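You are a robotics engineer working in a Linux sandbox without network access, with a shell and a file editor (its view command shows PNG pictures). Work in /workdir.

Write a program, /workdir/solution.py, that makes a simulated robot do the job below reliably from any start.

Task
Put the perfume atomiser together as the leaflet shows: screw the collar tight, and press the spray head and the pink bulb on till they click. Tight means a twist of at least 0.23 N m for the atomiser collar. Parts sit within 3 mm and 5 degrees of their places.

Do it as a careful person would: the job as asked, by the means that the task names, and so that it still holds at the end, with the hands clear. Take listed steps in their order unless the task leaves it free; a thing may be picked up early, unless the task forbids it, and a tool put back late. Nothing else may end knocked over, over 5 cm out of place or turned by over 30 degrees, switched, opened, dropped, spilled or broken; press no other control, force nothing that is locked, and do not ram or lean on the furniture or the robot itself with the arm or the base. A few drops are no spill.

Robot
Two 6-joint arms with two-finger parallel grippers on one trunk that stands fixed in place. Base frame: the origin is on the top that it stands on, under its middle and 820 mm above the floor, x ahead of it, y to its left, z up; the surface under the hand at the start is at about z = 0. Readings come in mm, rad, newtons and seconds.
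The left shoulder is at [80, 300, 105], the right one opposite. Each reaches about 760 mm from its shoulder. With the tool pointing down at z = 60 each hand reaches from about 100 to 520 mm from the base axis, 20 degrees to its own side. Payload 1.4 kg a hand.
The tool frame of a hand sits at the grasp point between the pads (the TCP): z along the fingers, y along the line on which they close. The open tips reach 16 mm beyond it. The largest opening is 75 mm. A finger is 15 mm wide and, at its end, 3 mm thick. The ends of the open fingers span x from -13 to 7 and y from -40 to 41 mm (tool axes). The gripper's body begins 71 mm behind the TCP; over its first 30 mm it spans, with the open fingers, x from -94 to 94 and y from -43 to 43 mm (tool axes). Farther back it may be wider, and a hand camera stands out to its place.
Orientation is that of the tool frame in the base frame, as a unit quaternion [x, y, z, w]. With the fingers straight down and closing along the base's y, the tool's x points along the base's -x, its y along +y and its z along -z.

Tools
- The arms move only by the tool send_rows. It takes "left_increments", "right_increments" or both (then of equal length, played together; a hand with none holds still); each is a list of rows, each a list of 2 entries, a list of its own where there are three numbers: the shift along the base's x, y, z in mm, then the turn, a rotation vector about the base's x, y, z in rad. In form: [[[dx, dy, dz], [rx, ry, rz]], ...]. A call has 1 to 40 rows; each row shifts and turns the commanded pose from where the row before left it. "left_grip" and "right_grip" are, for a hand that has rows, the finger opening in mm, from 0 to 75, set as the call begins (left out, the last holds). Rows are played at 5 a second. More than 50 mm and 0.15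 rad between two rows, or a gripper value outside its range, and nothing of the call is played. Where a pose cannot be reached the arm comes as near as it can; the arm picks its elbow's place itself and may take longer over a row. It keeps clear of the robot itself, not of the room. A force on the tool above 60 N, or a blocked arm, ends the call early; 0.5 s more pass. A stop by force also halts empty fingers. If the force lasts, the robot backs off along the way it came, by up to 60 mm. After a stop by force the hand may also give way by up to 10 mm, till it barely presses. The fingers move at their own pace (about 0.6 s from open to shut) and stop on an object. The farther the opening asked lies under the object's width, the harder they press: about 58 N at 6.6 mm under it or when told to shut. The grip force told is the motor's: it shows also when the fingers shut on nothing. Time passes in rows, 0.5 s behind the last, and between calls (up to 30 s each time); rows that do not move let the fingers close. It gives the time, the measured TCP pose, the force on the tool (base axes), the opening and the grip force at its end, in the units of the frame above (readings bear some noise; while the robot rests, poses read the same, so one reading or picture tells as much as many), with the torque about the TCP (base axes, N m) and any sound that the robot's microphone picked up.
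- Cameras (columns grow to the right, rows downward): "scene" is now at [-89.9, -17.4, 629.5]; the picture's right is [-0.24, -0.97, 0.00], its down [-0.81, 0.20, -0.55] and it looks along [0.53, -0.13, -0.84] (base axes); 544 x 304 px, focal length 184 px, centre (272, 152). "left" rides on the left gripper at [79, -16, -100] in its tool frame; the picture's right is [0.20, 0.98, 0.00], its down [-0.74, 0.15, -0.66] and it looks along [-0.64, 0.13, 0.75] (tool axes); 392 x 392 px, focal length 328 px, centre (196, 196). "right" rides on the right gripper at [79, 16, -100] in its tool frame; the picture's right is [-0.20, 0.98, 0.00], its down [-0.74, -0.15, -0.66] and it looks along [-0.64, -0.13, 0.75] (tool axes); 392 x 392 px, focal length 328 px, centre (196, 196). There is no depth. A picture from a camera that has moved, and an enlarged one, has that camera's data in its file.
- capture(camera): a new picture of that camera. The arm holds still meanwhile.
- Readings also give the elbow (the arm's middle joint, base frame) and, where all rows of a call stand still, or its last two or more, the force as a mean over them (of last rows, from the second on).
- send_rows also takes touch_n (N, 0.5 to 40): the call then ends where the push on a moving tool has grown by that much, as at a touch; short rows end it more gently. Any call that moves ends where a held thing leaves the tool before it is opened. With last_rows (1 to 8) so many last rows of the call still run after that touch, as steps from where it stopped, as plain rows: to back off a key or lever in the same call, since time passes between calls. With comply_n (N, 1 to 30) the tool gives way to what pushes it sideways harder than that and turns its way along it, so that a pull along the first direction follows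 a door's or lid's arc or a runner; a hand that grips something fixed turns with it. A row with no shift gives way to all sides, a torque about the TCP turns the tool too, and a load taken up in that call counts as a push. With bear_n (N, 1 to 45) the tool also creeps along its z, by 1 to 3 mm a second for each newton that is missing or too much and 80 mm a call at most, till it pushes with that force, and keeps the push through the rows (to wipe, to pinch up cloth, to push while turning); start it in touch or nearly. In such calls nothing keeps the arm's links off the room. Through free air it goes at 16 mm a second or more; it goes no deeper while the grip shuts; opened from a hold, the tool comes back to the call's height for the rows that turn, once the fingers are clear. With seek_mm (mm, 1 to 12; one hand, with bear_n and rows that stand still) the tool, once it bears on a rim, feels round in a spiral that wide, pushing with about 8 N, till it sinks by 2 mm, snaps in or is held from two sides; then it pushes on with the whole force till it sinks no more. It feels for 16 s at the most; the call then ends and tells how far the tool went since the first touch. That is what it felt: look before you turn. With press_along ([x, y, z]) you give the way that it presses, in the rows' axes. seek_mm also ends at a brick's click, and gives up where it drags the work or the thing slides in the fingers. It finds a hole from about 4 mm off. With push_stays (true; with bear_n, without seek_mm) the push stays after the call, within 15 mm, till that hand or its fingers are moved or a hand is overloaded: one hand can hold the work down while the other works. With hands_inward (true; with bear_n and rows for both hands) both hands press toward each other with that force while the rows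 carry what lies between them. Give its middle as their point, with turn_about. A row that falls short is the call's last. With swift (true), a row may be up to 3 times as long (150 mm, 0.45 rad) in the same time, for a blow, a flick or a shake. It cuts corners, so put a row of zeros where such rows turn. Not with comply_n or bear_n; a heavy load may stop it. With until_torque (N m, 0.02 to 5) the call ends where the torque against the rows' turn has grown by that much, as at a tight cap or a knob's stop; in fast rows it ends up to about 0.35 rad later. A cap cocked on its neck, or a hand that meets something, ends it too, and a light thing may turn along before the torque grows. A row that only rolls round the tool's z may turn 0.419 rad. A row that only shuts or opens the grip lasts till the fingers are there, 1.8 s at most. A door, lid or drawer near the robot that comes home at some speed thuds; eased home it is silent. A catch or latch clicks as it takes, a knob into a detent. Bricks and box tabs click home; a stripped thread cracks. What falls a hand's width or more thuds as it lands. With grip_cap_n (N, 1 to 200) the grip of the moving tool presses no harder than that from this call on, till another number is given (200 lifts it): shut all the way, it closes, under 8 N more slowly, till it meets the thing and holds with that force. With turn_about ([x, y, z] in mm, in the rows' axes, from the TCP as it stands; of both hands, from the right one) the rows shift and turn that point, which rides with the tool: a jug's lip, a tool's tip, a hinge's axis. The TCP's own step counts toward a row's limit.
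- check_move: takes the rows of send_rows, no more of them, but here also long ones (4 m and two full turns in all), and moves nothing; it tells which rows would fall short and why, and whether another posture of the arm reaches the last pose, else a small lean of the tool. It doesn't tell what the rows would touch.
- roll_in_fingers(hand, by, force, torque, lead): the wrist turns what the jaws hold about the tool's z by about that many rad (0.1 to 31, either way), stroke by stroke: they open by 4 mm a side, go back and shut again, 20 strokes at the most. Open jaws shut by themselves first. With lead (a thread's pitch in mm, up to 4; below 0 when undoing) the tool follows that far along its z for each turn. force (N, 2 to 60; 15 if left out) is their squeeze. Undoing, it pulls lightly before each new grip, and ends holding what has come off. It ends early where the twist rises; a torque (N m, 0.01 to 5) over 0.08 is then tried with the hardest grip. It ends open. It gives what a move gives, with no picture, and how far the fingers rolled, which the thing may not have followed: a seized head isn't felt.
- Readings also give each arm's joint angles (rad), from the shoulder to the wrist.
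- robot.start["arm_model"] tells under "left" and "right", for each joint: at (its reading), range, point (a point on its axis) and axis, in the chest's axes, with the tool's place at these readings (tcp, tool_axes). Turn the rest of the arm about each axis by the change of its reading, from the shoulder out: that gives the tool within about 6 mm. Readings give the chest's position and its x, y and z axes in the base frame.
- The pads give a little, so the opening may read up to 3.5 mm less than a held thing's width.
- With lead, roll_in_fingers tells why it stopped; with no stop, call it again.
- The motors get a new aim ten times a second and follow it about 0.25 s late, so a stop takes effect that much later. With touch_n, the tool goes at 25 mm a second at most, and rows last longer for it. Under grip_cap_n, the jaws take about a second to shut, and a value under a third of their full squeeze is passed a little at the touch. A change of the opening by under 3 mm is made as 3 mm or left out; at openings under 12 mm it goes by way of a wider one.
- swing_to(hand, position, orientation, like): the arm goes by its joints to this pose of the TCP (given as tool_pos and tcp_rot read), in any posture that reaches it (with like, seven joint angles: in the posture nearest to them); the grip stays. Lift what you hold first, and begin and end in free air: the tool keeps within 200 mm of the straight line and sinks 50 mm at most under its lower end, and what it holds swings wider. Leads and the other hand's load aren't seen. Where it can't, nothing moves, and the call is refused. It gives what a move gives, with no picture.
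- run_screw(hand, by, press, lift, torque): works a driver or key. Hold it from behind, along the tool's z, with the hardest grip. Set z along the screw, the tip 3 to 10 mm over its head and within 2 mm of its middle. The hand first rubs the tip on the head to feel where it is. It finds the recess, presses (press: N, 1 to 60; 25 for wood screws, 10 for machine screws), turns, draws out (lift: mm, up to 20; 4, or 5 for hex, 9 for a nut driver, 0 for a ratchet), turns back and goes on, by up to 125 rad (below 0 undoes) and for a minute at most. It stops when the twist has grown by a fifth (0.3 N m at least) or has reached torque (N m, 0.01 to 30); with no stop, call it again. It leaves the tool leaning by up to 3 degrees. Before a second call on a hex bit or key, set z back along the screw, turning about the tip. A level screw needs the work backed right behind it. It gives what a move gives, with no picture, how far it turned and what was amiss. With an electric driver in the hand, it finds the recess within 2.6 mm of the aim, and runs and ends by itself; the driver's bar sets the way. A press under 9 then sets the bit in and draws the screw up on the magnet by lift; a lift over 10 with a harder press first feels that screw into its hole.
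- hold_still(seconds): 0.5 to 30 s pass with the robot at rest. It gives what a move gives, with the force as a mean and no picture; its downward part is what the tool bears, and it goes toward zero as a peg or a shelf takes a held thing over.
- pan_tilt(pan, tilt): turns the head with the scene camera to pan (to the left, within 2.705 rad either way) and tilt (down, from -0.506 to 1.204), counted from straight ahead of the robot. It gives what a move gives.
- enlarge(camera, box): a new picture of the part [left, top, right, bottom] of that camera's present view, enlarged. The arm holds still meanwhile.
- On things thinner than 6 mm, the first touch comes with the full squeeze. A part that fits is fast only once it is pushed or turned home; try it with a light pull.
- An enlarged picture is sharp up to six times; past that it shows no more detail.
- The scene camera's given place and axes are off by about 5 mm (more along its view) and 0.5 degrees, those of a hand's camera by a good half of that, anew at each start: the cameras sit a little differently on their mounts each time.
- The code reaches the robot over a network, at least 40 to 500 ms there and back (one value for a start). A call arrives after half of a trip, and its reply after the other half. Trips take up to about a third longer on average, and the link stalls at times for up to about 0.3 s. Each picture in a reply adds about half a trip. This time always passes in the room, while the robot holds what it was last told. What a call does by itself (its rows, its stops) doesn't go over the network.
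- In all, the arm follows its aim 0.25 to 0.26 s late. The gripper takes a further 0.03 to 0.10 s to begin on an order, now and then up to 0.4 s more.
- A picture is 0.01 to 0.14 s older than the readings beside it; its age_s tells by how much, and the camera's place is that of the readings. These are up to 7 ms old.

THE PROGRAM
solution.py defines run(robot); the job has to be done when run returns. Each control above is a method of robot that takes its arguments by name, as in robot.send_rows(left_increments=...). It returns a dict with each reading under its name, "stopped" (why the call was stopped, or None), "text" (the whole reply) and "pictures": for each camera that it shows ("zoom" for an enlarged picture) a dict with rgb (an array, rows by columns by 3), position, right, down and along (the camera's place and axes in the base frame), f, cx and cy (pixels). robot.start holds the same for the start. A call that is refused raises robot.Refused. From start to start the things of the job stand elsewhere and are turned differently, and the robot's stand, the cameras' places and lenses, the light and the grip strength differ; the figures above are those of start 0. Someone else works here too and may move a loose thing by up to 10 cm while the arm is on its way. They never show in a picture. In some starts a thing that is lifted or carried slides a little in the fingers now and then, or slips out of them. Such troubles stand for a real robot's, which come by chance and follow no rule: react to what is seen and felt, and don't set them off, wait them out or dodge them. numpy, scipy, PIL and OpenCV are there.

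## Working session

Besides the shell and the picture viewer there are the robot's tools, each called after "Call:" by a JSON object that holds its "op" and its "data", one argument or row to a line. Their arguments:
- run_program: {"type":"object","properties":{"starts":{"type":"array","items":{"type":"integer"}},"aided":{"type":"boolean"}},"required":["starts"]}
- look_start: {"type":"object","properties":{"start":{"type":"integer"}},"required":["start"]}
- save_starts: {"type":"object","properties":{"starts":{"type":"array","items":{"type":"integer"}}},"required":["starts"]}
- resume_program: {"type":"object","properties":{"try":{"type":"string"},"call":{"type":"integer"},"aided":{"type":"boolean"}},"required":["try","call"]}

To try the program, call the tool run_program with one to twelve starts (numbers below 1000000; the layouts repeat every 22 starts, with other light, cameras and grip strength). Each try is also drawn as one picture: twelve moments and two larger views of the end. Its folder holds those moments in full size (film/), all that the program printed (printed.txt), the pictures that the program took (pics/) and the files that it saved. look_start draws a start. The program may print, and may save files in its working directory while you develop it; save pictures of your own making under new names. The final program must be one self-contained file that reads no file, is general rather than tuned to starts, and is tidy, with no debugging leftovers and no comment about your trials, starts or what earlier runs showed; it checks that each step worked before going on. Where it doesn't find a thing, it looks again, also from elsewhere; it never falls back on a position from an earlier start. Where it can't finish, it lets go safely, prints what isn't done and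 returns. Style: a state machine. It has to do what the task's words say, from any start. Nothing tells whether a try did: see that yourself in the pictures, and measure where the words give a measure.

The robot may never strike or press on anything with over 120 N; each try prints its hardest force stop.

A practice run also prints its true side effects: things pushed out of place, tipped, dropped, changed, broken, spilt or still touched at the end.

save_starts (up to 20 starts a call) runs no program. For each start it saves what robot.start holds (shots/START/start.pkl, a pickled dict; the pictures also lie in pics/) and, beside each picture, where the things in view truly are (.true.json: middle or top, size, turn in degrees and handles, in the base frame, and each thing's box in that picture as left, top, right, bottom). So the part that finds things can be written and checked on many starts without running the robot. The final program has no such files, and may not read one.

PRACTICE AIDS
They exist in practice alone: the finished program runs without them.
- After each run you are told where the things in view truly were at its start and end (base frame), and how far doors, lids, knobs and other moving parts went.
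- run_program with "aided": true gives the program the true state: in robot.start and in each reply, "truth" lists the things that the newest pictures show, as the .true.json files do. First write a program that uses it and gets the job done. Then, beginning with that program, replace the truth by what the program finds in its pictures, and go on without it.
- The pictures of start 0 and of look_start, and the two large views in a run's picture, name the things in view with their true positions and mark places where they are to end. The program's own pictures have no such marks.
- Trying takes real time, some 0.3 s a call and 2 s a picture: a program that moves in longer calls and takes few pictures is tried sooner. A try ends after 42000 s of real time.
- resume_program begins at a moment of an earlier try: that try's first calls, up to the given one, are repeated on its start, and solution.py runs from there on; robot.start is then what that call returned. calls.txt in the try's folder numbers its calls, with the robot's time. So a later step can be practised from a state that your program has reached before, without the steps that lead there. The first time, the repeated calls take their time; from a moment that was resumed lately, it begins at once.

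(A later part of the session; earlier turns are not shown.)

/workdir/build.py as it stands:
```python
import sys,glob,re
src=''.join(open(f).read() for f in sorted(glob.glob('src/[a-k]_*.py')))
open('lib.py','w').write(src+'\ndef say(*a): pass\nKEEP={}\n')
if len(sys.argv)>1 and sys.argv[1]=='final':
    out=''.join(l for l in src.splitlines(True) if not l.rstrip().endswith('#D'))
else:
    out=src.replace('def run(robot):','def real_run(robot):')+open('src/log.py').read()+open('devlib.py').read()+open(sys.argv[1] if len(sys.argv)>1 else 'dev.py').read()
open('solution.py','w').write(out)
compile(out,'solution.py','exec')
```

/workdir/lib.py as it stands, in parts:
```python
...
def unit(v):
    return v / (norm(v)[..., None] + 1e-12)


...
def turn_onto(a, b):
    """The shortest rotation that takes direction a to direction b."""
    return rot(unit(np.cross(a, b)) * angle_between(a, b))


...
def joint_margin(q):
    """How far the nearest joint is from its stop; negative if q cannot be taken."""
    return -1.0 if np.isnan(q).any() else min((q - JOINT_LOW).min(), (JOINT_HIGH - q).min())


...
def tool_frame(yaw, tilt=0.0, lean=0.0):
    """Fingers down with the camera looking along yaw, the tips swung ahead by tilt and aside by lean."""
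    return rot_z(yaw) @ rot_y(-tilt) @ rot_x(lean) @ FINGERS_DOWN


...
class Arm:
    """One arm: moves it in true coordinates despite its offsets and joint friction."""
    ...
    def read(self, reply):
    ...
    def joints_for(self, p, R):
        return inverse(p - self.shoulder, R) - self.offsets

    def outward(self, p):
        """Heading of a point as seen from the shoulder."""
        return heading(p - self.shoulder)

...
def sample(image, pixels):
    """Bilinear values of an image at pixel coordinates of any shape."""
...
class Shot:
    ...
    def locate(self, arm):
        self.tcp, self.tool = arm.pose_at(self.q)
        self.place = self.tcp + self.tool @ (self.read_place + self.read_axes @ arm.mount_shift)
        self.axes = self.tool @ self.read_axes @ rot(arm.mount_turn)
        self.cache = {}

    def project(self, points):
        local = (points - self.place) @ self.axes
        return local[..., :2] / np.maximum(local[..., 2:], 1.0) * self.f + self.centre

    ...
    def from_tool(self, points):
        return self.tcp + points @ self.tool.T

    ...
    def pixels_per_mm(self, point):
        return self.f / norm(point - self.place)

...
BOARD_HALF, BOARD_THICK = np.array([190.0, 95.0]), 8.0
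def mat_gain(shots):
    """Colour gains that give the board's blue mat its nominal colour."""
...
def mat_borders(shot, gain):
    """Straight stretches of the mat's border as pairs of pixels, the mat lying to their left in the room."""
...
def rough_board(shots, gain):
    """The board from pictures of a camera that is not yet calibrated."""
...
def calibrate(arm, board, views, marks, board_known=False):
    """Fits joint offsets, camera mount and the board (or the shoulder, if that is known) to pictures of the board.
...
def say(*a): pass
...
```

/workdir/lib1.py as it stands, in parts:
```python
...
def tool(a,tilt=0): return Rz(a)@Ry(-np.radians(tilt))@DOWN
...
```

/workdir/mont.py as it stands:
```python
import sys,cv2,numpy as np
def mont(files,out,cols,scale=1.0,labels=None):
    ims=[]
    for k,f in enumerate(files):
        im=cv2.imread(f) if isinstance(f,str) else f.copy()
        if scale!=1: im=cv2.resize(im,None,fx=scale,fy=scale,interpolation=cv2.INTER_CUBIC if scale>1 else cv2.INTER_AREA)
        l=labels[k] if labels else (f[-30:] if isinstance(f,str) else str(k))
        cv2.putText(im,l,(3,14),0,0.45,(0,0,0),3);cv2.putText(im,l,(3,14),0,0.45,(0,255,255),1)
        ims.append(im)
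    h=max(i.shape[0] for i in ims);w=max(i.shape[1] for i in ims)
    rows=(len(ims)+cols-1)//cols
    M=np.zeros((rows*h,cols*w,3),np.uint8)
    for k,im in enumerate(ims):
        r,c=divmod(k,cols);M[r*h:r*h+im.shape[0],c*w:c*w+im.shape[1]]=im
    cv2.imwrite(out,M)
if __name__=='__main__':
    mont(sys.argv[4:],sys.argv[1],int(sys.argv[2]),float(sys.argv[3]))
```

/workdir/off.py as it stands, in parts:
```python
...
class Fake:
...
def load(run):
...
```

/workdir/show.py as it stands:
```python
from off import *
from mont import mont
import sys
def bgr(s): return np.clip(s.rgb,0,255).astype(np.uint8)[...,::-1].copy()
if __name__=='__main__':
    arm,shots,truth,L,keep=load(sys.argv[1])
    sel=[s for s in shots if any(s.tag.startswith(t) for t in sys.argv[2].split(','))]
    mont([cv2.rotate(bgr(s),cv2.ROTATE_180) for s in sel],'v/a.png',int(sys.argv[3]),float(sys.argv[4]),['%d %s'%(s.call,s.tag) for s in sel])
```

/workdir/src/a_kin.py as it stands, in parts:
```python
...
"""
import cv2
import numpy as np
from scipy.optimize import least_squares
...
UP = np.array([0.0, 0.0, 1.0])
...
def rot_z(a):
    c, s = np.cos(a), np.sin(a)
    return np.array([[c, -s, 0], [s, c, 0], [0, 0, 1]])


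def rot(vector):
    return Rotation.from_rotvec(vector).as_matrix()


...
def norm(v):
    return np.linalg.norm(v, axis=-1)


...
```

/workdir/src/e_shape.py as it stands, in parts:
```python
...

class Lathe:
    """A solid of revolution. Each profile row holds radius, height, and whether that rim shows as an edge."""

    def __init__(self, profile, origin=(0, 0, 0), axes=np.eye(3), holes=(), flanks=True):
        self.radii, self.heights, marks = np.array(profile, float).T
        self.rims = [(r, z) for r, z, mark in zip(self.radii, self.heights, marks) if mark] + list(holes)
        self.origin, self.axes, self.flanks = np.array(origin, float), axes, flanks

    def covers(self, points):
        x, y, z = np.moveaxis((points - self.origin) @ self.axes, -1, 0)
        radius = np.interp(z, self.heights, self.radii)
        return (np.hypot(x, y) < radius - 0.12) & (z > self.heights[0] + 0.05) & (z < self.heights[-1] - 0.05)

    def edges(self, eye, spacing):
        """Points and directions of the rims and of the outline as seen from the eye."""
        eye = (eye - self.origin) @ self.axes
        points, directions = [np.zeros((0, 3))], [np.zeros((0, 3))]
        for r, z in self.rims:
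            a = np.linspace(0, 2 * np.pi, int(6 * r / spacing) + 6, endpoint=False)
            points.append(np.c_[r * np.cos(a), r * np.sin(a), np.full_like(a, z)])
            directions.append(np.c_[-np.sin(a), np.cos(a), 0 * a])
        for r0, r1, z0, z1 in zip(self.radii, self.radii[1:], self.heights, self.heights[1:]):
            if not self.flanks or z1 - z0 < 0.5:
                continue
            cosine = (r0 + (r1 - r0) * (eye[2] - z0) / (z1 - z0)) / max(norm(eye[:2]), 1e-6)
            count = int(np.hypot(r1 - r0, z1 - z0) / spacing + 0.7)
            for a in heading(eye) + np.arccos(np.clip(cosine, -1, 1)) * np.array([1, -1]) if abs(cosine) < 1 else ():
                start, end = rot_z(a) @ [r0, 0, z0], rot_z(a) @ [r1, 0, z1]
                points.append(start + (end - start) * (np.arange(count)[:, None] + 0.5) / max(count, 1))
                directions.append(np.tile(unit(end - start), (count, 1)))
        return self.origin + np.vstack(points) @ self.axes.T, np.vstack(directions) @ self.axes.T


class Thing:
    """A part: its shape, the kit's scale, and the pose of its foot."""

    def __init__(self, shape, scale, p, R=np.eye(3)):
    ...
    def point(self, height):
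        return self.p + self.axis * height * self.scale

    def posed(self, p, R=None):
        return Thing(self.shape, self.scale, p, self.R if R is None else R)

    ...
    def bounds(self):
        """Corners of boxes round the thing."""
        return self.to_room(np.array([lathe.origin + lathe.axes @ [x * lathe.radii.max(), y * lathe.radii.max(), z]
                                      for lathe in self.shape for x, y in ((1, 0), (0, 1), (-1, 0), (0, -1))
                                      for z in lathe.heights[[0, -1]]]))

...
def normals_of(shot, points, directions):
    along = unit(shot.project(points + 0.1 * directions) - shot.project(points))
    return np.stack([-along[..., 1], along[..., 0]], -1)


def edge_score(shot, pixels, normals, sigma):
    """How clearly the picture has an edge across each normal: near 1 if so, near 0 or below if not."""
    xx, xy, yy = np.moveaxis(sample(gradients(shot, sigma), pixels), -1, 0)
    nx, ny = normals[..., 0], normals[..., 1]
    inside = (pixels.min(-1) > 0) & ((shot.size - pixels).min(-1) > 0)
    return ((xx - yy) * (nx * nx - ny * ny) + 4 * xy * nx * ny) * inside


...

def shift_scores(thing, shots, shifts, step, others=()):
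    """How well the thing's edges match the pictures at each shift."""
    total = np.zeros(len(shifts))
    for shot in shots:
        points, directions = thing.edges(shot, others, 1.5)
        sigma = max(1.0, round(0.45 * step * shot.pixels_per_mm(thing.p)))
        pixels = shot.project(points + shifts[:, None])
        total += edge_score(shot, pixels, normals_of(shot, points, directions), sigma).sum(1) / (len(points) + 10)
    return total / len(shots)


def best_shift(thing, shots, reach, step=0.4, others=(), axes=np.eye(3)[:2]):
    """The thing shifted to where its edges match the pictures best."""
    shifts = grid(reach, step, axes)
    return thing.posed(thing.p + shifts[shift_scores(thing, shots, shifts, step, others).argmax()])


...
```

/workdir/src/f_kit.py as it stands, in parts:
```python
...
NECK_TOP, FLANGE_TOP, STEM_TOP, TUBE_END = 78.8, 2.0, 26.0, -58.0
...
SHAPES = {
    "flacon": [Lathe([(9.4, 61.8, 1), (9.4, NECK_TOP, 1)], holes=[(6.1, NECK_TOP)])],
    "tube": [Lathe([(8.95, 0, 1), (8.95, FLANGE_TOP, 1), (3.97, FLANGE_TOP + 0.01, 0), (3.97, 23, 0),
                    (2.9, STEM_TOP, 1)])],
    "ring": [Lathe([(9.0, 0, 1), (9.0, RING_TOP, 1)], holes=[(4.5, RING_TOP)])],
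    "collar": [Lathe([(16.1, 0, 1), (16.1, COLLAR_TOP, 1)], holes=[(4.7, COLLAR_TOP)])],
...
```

View /workdir/v/a.png

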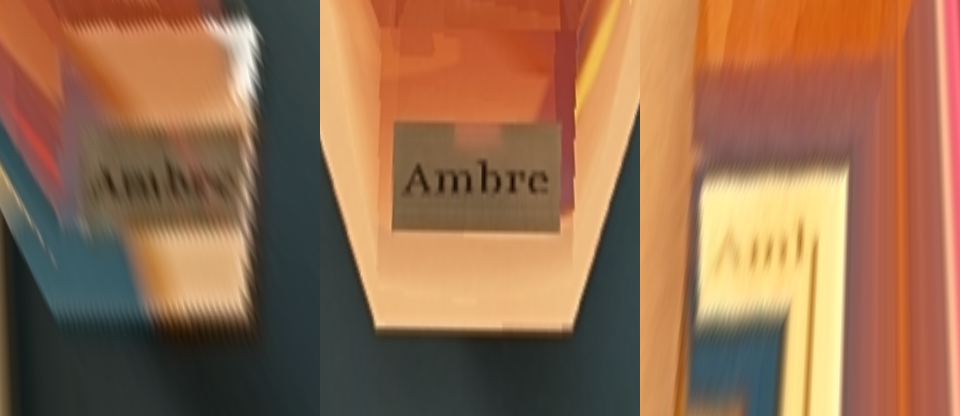

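```bash
cd /workdir
python3 - <<'E'
s=open('src/e_shape.py').read()
a=s.index('class Lathe'); b=s.index('        for r0, r1, z0, z1 in zip')
s=s[:a]+'''class Lathe:
    """A round or many-sided solid. Each profile row holds radius, height, and whether that rim shows as an edge."""

    def __init__(self, profile, origin=(0, 0, 0), axes=np.eye(3), holes=(), flanks=True, sides=0):
        self.radii, self.heights, marks = np.array(profile, float).T
        self.rims = [(r, z) for r, z, mark in zip(self.radii, self.heights, marks) if mark] + list(holes)
        self.origin, self.axes, self.flanks, self.sides = np.array(origin, float), axes, flanks and not sides, sides

    def raised(self, height, turn=0.0):
        other = copy.copy(self)
        other.origin, other.axes = rot_z(turn) @ self.origin + UP * height, rot_z(turn) @ self.axes
        return other

    def facing(self, bearings):
        """The headings of the surface's normals at given bearings round the axis."""
        return np.round(bearings * self.sides / (2 * np.pi)) * 2 * np.pi / self.sides if self.sides else bearings

    def covers(self, points):
        x, y, z = np.moveaxis((points - self.origin) @ self.axes, -1, 0)
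        out = np.hypot(x, y)
        if self.sides:
            out *= np.cos(np.arctan2(y, x) - self.facing(np.arctan2(y, x)))
        return ((out < np.interp(z, self.heights, self.radii) - 0.12)
                & (z > self.heights[0] + 0.05) & (z < self.heights[-1] - 0.05))

    def edges(self, eye, spacing):
        """Points and directions of the rims and of the outline as seen from the eye."""
        eye = (eye - self.origin) @ self.axes
        points, directions = [np.zeros((0, 3))], [np.zeros((0, 3))]
        for r, z in self.rims:
            a = np.linspace(0, 2 * np.pi, int(6 * min(r, 16) / spacing) + 6, endpoint=False)
            normal = self.facing(a)
            out = r / np.cos(a - normal)
            points.append(np.c_[out * np.cos(a), out * np.sin(a), np.full_like(a, z)])
            directions.append(np.c_[-np.sin(normal), np.cos(normal), 0 * a])
'''+s[b:]
a=s.index('def shift_scores'); b=s.index('def best_shift')
s=s[:a]+'''def shift_scores(thing, shots, shifts, step, others=(), doubt=10):
    """How well the thing's edges match the pictures at each shift; doubt counts as that many points not matched."""
    total, count = np.zeros(len(shifts)), doubt
    for shot in shots:
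        points, directions = thing.edges(shot, others, 1.5)
        if len(points):
            sigma = max(1.0, round(0.45 * step * shot.pixels_per_mm(thing.p)))
            pixels = shot.project(points + shifts[:, None])
            total += edge_score(shot, pixels, normals_of(shot, points, directions), sigma).sum(1)
            count += len(points)
    return total / count


'''+s[b:]
open('src/e_shape.py','w').write(s)
s=open('src/a_kin.py').read().replace('import cv2\n','import copy\n\nimport cv2\n'); open('src/a_kin.py','w').write(s)
s=open('src/f_kit.py').read()
s=s.replace('''    "flacon": [Lathe([(9.4, 61.8, 1), (9.4, NECK_TOP, 1)], holes=[(6.1, NECK_TOP)])],
''','''    "flacon": [Lathe([(9.4, 61.8, 1), (9.4, NECK_TOP, 1)], holes=[(6.1, NECK_TOP)]),
               Lathe([(29.55, 9, 1), (29.55, 46.4, 1)], holes=[(25.95, 47.1)], sides=8),
               Lathe([(25.5, 47.3, 0), (20, 55, 0), (9, 61, 0)], flanks=False)],
''')
open('src/f_kit.py','w').write(s)
E
cat > src/i_search.py <<'E'


# ------------------------------------------------------------------ search

FOOT_RADIUS = {"flacon": 26.0, "collar": 16.0, "ring": 9.0}
SEARCH_HALF = BOARD_HALF + [110, 105]


def beyond_edge(board, p):
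    """How far a point lies outside the board, in kit units, and the direction that leads off it."""
    local = board.local(p)[:2]
    axis = (np.abs(local) - BOARD_HALF).argmax()
    return abs(local[axis]) - BOARD_HALF[axis], rot_z(board.yaw)[:, axis] * np.sign(local[axis])


def at_rest(board, p, radius):
    """The pose of a round foot at a place: flat on the board or the table, or tipped over the board's edge."""
    out, away = beyond_edge(board, p)
    if out <= 0 or out >= radius:
        return np.r_[p[:2], board.middle[2] - (out > 0) * BOARD_THICK * board.scale], np.eye(3)
    tilt = np.arcsin(min(0.6, BOARD_THICK / (radius + out)))
    return np.r_[p[:2], board.middle[2] - out * np.tan(tilt) * board.scale], rot(np.cross(UP, away) * tilt)


def standing_poses(board, radius, step):
    """Poses with shifts about them that cover all the ways a thing may stand on or near the board."""
    axes = rot_z(board.yaw).T[:2] * board.scale
    span = np.arange(-20, 20, step)
    tile = np.array([[a, b] for a in span for b in span])
    for u in np.arange(20 - SEARCH_HALF[0], SEARCH_HALF[0], 40):
        for v in np.arange(20 - SEARCH_HALF[1], SEARCH_HALF[1], 40):
            out = (np.abs(tile + [u, v]) - BOARD_HALF).max(1)
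            for level, there in ((0.0, out < 2), (-BOARD_THICK, out > radius - 2)):
                if there.any():
                    yield board.point(u, v, level), np.eye(3), tile[there] @ axes
    for axis, sign in ((0, 1), (0, -1), (1, 1), (1, -1)):
        strip = tile[np.abs(tile[:, axis]) < radius / 3] @ axes
        for along in np.arange(20 - BOARD_HALF[1 - axis], BOARD_HALF[1 - axis], 38):
            for out in (0.25 * radius, 0.75 * radius):
                local = np.roll([sign * (BOARD_HALF[axis] + out), along], axis)
                yield *at_rest(board, board.point(*local), radius), strip


def likely_places(shape, scale, poses, shots, step, others=(), count=3):
    """The poses of a shape that match the pictures best, well apart from each other."""
    found = []
    for p, R, shifts in poses:
        thing = Thing(shape, scale, p, R)
        middle = thing.bounds().mean(0)
        showing = [shot for shot in shots if (np.abs(shot.project(middle) / shot.size - 0.5) < 0.5).all()]
        scores = shift_scores(thing, showing, shifts, step, others, 60)
        found.append((scores.max(), thing.posed(p + shifts[scores.argmax()])))
    best = []
    for score, thing in sorted(found, key=lambda entry: -entry[0]):
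        if len(best) < count and all(norm(thing.p - other.p) > 20 for other in best):
            say('   candidate', thing.p, thing.axis, score)  #D
            thing.score = score  #D
            best.append(thing)
    return best
E
python3 build.py dev8.py
cat > st7.py <<'E'
from off import *
import time,sys
def recal(r):
    arm,shots,truth,L,keep=load(r)
    sv=[s for s in shots if s.kind=='capture' and s.tag in('survey','')][:10]
    arm.offsets=np.zeros(6);arm.mount_shift=np.zeros(3);arm.mount_turn=np.zeros(3)
    for s in sv: s.locate(arm)
    gain=mat_gain(sv); views=[(s,mat_borders(s,gain)) for s in sv]
    board,mis=calibrate(arm,rough_board(sv,gain),views,[])
    for s in shots: s.locate(arm)
    T0={}
    for e in L[:40][::-1]:
        for t in e[2].get('truth') or []: T0[t['name']]=t
    return arm,shots,sv,board,gain,T0
def tm(board,T,name):
    tb=T['atomiser parts board']; return board.middle+rot_z(board.yaw-np.radians(tb['yaw']))@(np.array(T[name]['centre'])-tb['centre'])
if __name__=='__main__':
  for r in ['012_start1','012_start3','012_start5','012_start4','012_start14','012_start17','011_start16']:
    arm,shots,sv,board,gain,T=recal(r)
    for n,tn in(('flacon','cut glass flacon'),('collar','atomiser collar')):
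        t0=time.time()
        P=list(standing_poses(board,FOOT_RADIUS[n],2.0))
        if n=='flacon': P=[(p,R@rot_z(a),s) for p,R,s in P for a in np.arange(3)*np.pi/12]
        B=likely_places(SHAPES[n],board.scale,P,sv,2.0)
        print(r,n,'%.0fs'%(time.time()-t0),[('%.2f'%b.score,(b.point(39 if n=='flacon' else 9)-tm(board,T,tn))[:2].round(0),round(np.degrees(np.arccos(b.axis[2])))) for b in B])
E
python3 st7.py
```

```text
012_start1 flacon 14s [('0.52', array([-1.,  2.]), 0), ('0.18', array([173.,  55.]), 0), ('0.16', array([ 55., -76.]), 0)]
012_start1 collar 3s [('0.76', array([ 0., -1.]), 0), ('0.27', array([ -75., -242.]), 0), ('0.25', array([-97., 123.]), 0)]
012_start3 flacon 15s [('0.37', array([ 0., -1.]), 10), ('0.16', array([-180., -283.]), 0), ('0.16', array([-176., -247.]), 0)]
012_start3 collar 3s [('0.65', array([ 1., -0.]), 0), ('0.25', array([ 58., 110.]), 0), ('0.25', array([  33., -242.]), 0)]
012_start5 flacon 17s [('0.58', array([ 1., -1.]), 0), ('0.18', array([221., 169.]), 0), ('0.14', array([148., 219.]), 0)]
012_start5 collar 3s [('0.50', array([-2., -2.]), 24), ('0.28', array([ -90., -435.]), 0), ('0.19', array([ -69., -325.]), 0)]
012_start4 flacon 16s [('0.60', array([ 1., -1.]), 0), ('0.18', array([121., 247.]), 14), ('0.17', array([-107., -195.]), 0)]
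012_start4 collar 3s [('0.63', array([ 1., -0.]), 0), ('0.23', array([ 208., -421.]), 0), ('0.22', array([  77., -111.]), 24)]
012_start14 flacon 16s [('0.46', array([-1., -1.]), 0), ('0.16', array([ 48., 208.]), 0), ('0.14', array([ 29., 234.]), 0)]
012_start14 collar 3s [('0.68', array([-1., -0.]), 0), ('0.25', array([ 87., 291.]), 0), ('0.23', array([-89., 134.]), 0)]
012_start17 flacon 16s [('0.47', array([-1.,  1.]), 0), ('0.20', array([-210., -204.]), 0), ('0.18', array([  8., -84.]), 0)]
012_start17 collar 3s [('0.66', array([1., 0.]), 0), ('0.31', array([ -41., -192.]), 0), ('0.26', array([-26., 161.]), 0)]
011_start16 flacon 15s [('0.60', array([-2.,  2.]), 0), ('0.21', array([-33., -77.]), 0), ('0.17', array([  67., -475.]), 0)]
011_start16 collar 3s [('0.56', array([0., 0.]), 0), ('0.29', array([-43.,  89.]), 0), ('0.26', array([-92., 100.]), 0)]
```

```bash
cd /workdir && cat > st8.py <<'E'
from off import *
arm,shots,truth,L,keep=load('016_start1'); left=Arm(Fake(L[0][2]),'left'); arm.offsets=np.zeros(6)
def two(p,tilt,sw):
    best=(-9,0)
    for h in arm.outward(p)+np.arange(-2.5,-1.3,.05):
        m=[]
        for a,off in((sw,[22,0,32]),(sw,[0,0,0]),(-sw,[0,0,0])):
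            R=tool_frame(h+a,tilt); m.append(joint_margin(arm.joints_for(p+UP*78-9*R[:,2]+rot_z(h+a)@off,R)))
        R=tool_frame(h,1.0)
        for z in(38,100): m.append(joint_margin(left.joints_for(p+UP*z-10*R[:,2],R)))
        best=max(best,(min(m),h-arm.outward(p)))
    return best
def one(p):
    o=arm.outward(p)
    return min(joint_margin(arm.joints_for(p+UP*102,tool_frame(o+a))) for a in(-1.6,0,1.6)), joint_margin(arm.joints_for(p+UP*182,tool_frame(o,.3))),joint_margin(arm.joints_for(p+UP*145,tool_frame(o,.2)))
xs=range(180,400,30)
print('     ',*['%12d'%x for x in xs])
for y in range(30,-400,-40):
    print('%5d'%y,*['%5.2f/%5.2f '%two(np.array([x,y,0.]),-.6,.2) for x in xs])
for r in range(200,420,20): print(r,np.array(one(np.array([60.+r,-300,0]))))
E
python3 st8.py
```

```text
               180          210          240          270          300          330          360          390
   30  0.21/-1.95   0.20/-1.95   0.19/-1.95   0.17/-1.95   0.14/-1.95   0.11/-1.95   0.08/-2.00   0.06/-2.00 
  -10  0.25/-2.00   0.23/-2.00   0.21/-1.95   0.20/-1.95   0.19/-1.95   0.16/-1.95   0.13/-1.95   0.09/-2.00 
  -50  0.27/-2.05   0.25/-2.00   0.25/-2.00   0.23/-2.00   0.21/-1.95   0.19/-1.95   0.17/-1.95   0.13/-1.95 
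  -90  0.25/-2.10   0.26/-2.10   0.27/-2.05   0.25/-2.00   0.25/-2.00   0.21/-1.95   0.20/-1.95   0.17/-1.95 
 -130  0.24/-2.25   0.25/-2.15   0.26/-2.10   0.26/-2.05   0.25/-2.00   0.25/-2.00   0.21/-1.95   0.19/-1.95 
 -170  0.17/-2.45   0.22/-2.30   0.26/-2.20   0.26/-2.10   0.27/-2.05   0.25/-2.00   0.23/-2.00   0.20/-1.95 
 -210  0.07/-2.25   0.16/-2.45   0.23/-2.30   0.25/-2.15   0.27/-2.10   0.25/-2.05   0.25/-2.00   0.21/-1.95 
 -250  0.03/-2.05   0.10/-2.30   0.19/-2.35   0.24/-2.20   0.26/-2.10   0.27/-2.05   0.25/-2.00   0.18/-1.90 
 -290  0.01/-2.00   0.08/-2.25   0.15/-2.20   0.20/-2.10   0.19/-1.95   0.15/-1.85   0.06/-1.70  -0.12/-1.50 
 -330  0.01/-1.85   0.05/-1.80   0.07/-1.75   0.05/-1.65  -0.01/-1.50  -0.10/-1.35  -1.00/-1.35  -1.00/-1.35 
 -370 -1.00/-1.35  -1.00/-1.35  -1.00/-1.35  -1.00/-1.35  -1.00/-1.35  -1.00/-1.35  -1.00/-1.35  -1.00/-1.35 
200 [0.28 0.22 0.28]
220 [0.29 0.24 0.3 ]
240 [0.31 0.26 0.32]
260 [0.3  0.27 0.32]
280 [0.29 0.28 0.32]
300 [0.27 0.28 0.32]
320 [0.25 0.28 0.31]
340 [0.21 0.27 0.29]
360 [0.17 0.25 0.27]
380 [0.12 0.22 0.23]
400 [0.05 0.18 0.19]
```

```bash
cd /workdir && rm -f v/a.png; python3 show.py 016 "tube whole,held tube,placed,held collar" 4 .9; python3 - <<'E'
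import pickle
L,k=pickle.load(open('runs/032_start1/log.pkl','rb'))
for e in L:
    if e[0]=='enlarge': print(list(e[2].keys())); break
for e in L:
    if e[0]=='capture': print(list(e[2].keys())); break
E
./sy 028_start1 | tail -26 | cut -c1-150; ./sy 016_start1 | grep -v mark | head -30
```

```text
['stopped', 'text', '3.21 times; it has an f, cx and cy of its own', 'truth', 'pictures']
['stopped', 'text', 'taken', 'truth', 'pictures']
[33] collar [265, -43, 78] 29 0 [68, 87]
[34] CHECKPOINT two
[35] twist tcp [283.97 -42.21 79.78] off [-0.95 0.09 -1.04] F [5.3 0.8 1.6] T [0. 0.02 0.25] open 29.60 58.70
[35] left [0. 0.8 2.3] [-0.01 -0.02 -0.18]
[36] flacon [263, -44, 40] -165 1 [0, 79]
[36] collar [263, -44, 78] 25 1 [68, 88]
[37] twist tcp [283.17 -42.64 79.73] off [-1.34 -0.08 -1.09] F [ 6. -0.5 1.6] T [-0.07 0.12 0.46] open 29.60 58.90
[37] left [-1.4 1.9 3. ] [-0.08 -0.08 -0.36]
[38] flacon [263, -44, 40] -165 1 [0, 79]
[38] collar [262, -45, 78] 19 1 [68, 88]
[39] twist tcp [280.68 -44.04 80.03] off [-3.41 -1.27 -0.79] F [4.7 0.1 1.4] T [-0.13 0.04 0.52] open 29.60 59.80
[39] left [0.1 2.5 2.5] [ 0.04 -0.07 -0.5 ]
[40] flacon [260, -46, 40] -167 1 [0, 79]
[40] collar [260, -46, 78] 14 1 [68, 88]
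[41] twist tcp [278.88 -45.09 80.3 ] off [-4.88 -2.11 -0.64] F [ 3.9 -0.6 1.9] T [-0.13 0.04 0.67] open 29.60 59.50
[41] left [0.1 0.6 1.6] [-0.04 -0.07 -0.71]
[42] flacon [259, -47, 40] -168 1 [0, 80]
[42] collar [258, -47, 78] 9 1 [68, 88]
[43] twist tcp [277.12 -45.61 80.73] off [-6.18 -2.5 -0.21] F [ 3.5 -3.2 1. ] T [0.06 0.14 0.84] open 29.60 58.30
[43] left [1.1 2.3 3.2] [-0.11 -0.09 -0.86]
[44] flacon [258, -47, 40] -168 1 [0, 80]
[44] collar [257, -47, 78] 4 1 [68, 88]
[45] twist tcp [275.71 -44.54 80.9 ] off [-7.12 -1.35 -0.05] F [ 4. -2.7 2.3] T [-0.05 0.08 0.85] open 30.40 59.10
[45] left [-0.5 2.9 2.5] [-0.04 -0.05 -0.93]
[46] flacon [258, -47, 40] -168 1 [0, 80]
[46] collar [257, -47, 78] 3 1 [68, 88]
[20] cal1 [ 325.62 -203.02 -1.4 ] -89.56 1.006 0.28 [ -0.01 6.31 -17.81 -68.13 -48.7 -49.62] [-0.8 -0.89 1.76]
[33] cal2 [ 324.89 -204.1 -3.73] -89.64 1.003 0.47 [ 0. 16.6 -13.84 -73.3 -47.22 -47.24] [-0.15 -1.58 1.87]
[37] flacon [286.56 -45.36 -4.27] [-0.32 -0.02 -0.54] 0.90
[41] collar [ 393.32 -245.57 -4.62] [ 0.18 -0.9 -0.89] 0.60
[41] yaw 0 12.00
[44] pre tube [ 0.27 -0.32 -0.3 ] 0.96
[47] at grasp tcp [ 350.31 -118.85 80.87] off [0.42 0.39 1.17] F [0.3 0.2 2.3] T [-0.03 0.07 0.07] open 30.80 0.10
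[48] gripped tcp [ 349.81 -119.14 79.19] off [-0.08 0.1 -0.5 ] F [-0.8 -1.6 1.6] T [-0.02 0.02 0.07] open 6.80 16.90
[49] lifted tcp [ 350.23 -118.78 147.17] off [ 0.34 0.46 -0.52] F [-2.6 -2.5 -1.8] T [ 0.04 -0.01 0.02] open 6.80 16.80
[50] held tube [ 6.33 -0.26 20.14] was [ 7.21 -0.1 21.03] axis [-29.84 0.02 -95.44] [-30.04 0. -95.38] 0.88
[50] dip tube [332, -126, 114] -91 0 [72, 156]
[55] hover tcp [285.52 -45.46 160.57] off [-0.41 0.34 0.92] F [ 0.8 -1. 2.5] T [-0.01 0.12 0.07] open 6.80 16.10
[56] held tube [ 5.82 -0.48 20.15] was [ 6.33 -0.26 20.14] axis [-29.53 0.13 -95.54] [-29.84 0.02 -95.44] 0.92
[58] half in tcp [284.7 -44.21 129.6 ] off [-1.83 0.91 0.59] F [ 0.8 -0.4 2.1] T [-0.02 0.07 0.09] open 6.80 17
[60] in tcp [284.8 -44.58 98.7 ] off [-1.37 0.85 0.99] F [0.4 0.6 2. ] T [-0.05 0.06 0.02] open 6.80 16.60
[61] dip tube [269, -51, 65] -83 1 [23, 108]
[61] flacon [269, -51, 39] -136 0 [0, 79]
[62] released tcp [284.36 -44.27 98.31] off [-1.81 1.17 0.59] F [ 0.3 -0.8 1.5] T [ 0. 0.05 -0.02] open 30 0
[64] dip tube [269, -51, 62] -82 0 [20, 105]
[64] flacon [269, -51, 39] -136 0 [0, 79]
[64] tube [-0.75 0.34 0.34] [ 0.01 -0.01 1. ] 0.93
[64] yaw -0.60 4.36
[67] pre ring [0.87 0.87 0.28] 0.96
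[71] at grasp tcp [ 294.8 -117.9 21.05] off [-0.33 0.3 0.43] F [ 1.3 -0.7 1.8] T [0.03 0.04 0.04] open 36.10 0.10
[72] gripped tcp [ 294.73 -116.95 20.46] off [-0.41 1.25 -0.15] F [-0.6 0.3 3.1] T [-0.02 0.03 0.02] open 17.10 11.40
[73] lifted tcp [ 293.66 -117. 39.58] off [-1.48 1.2 -1.03] F [ 0.8 -0.8 -2.9] T [ 0.05 -0.02 -0.05] open 17.10 12.50
[74] held ring [-0.63 -0.52 13.89] was [-0.3 -0.26 14.47] axis [ -1.57 -0.35 -99.99] [ -0.12 -0.37 -100. ] 0.92
[74] sealing ring [276, -123, 31] -93 1 [29, 33]
[76] held ring [-0.67 -0.68 13.93] was [-0.63 -0.52 13.89] axis [ -1.35 -0.48 -99.99] [ -1.57 -0.35 -99.99] 0.96
[77] tube [-1.33 0.56 0.05] 0.83
```

View /workdir/v/a.png

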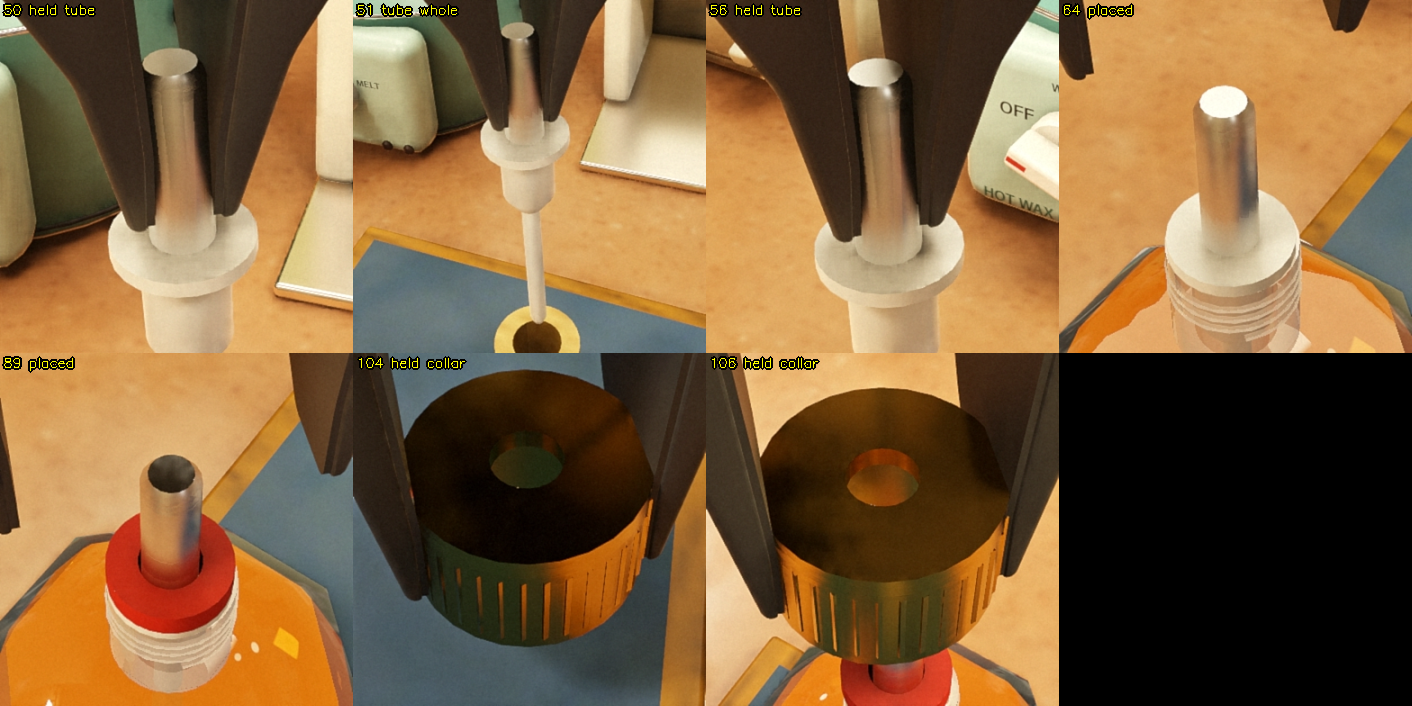

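```bash
cd /workdir && rm -f v/a.png; python3 - <<'E'
from off import *
arm,shots,truth,L,keep=load('016_start1')
S={s.call:s for s in shots}; s=S[51]
ax=unit(np.array([-29.84,0.02,-95.44]))
t=Thing(SHAPES['tube'],1.003,s.from_tool(np.array([6.33,-.26,20.14])),turn_onto(UP,s.tool@ax))
side=unit(np.cross(t.axis,s.place-t.p))
y,z=np.meshgrid(np.arange(-10,10,.1),np.arange(5,-65,-.1))
im=np.clip(sample(s.rgb,s.project(t.p+y[...,None]*side+z[...,None]*t.axis)),0,255).astype(np.uint8)[...,::-1].copy()
for zz in range(0,-65,-5): cv2.putText(im,str(zz),(0,(5-zz)*10+4),0,.4,(0,0,0)); im[(5-zz)*10,25:40]=0
for yy in range(-8,9,2): im[230:240,100+yy*10]=0; im[100:110,100+yy*10]=0
t.shape=[Lathe([(1.2,-58,1),(2.0,-57,0),(2.0,-16,0)]),Lathe([(3.9,-16,0),(5.45,-14,1),(5.45,0,0)])]+SHAPES['tube']
big=cv2.resize(np.clip(s.rgb,0,255).astype(np.uint8)[...,::-1],None,fx=700/392,fy=700/392)
for u,v in s.project(t.edges(s)[0])*700/392: cv2.circle(big,(int(u),int(v)),1,(255,0,0),-1)
cv2.imwrite('v/a.png',np.hstack([im,big[::-1,::-1]]))
E
```

```text
(no output)
```

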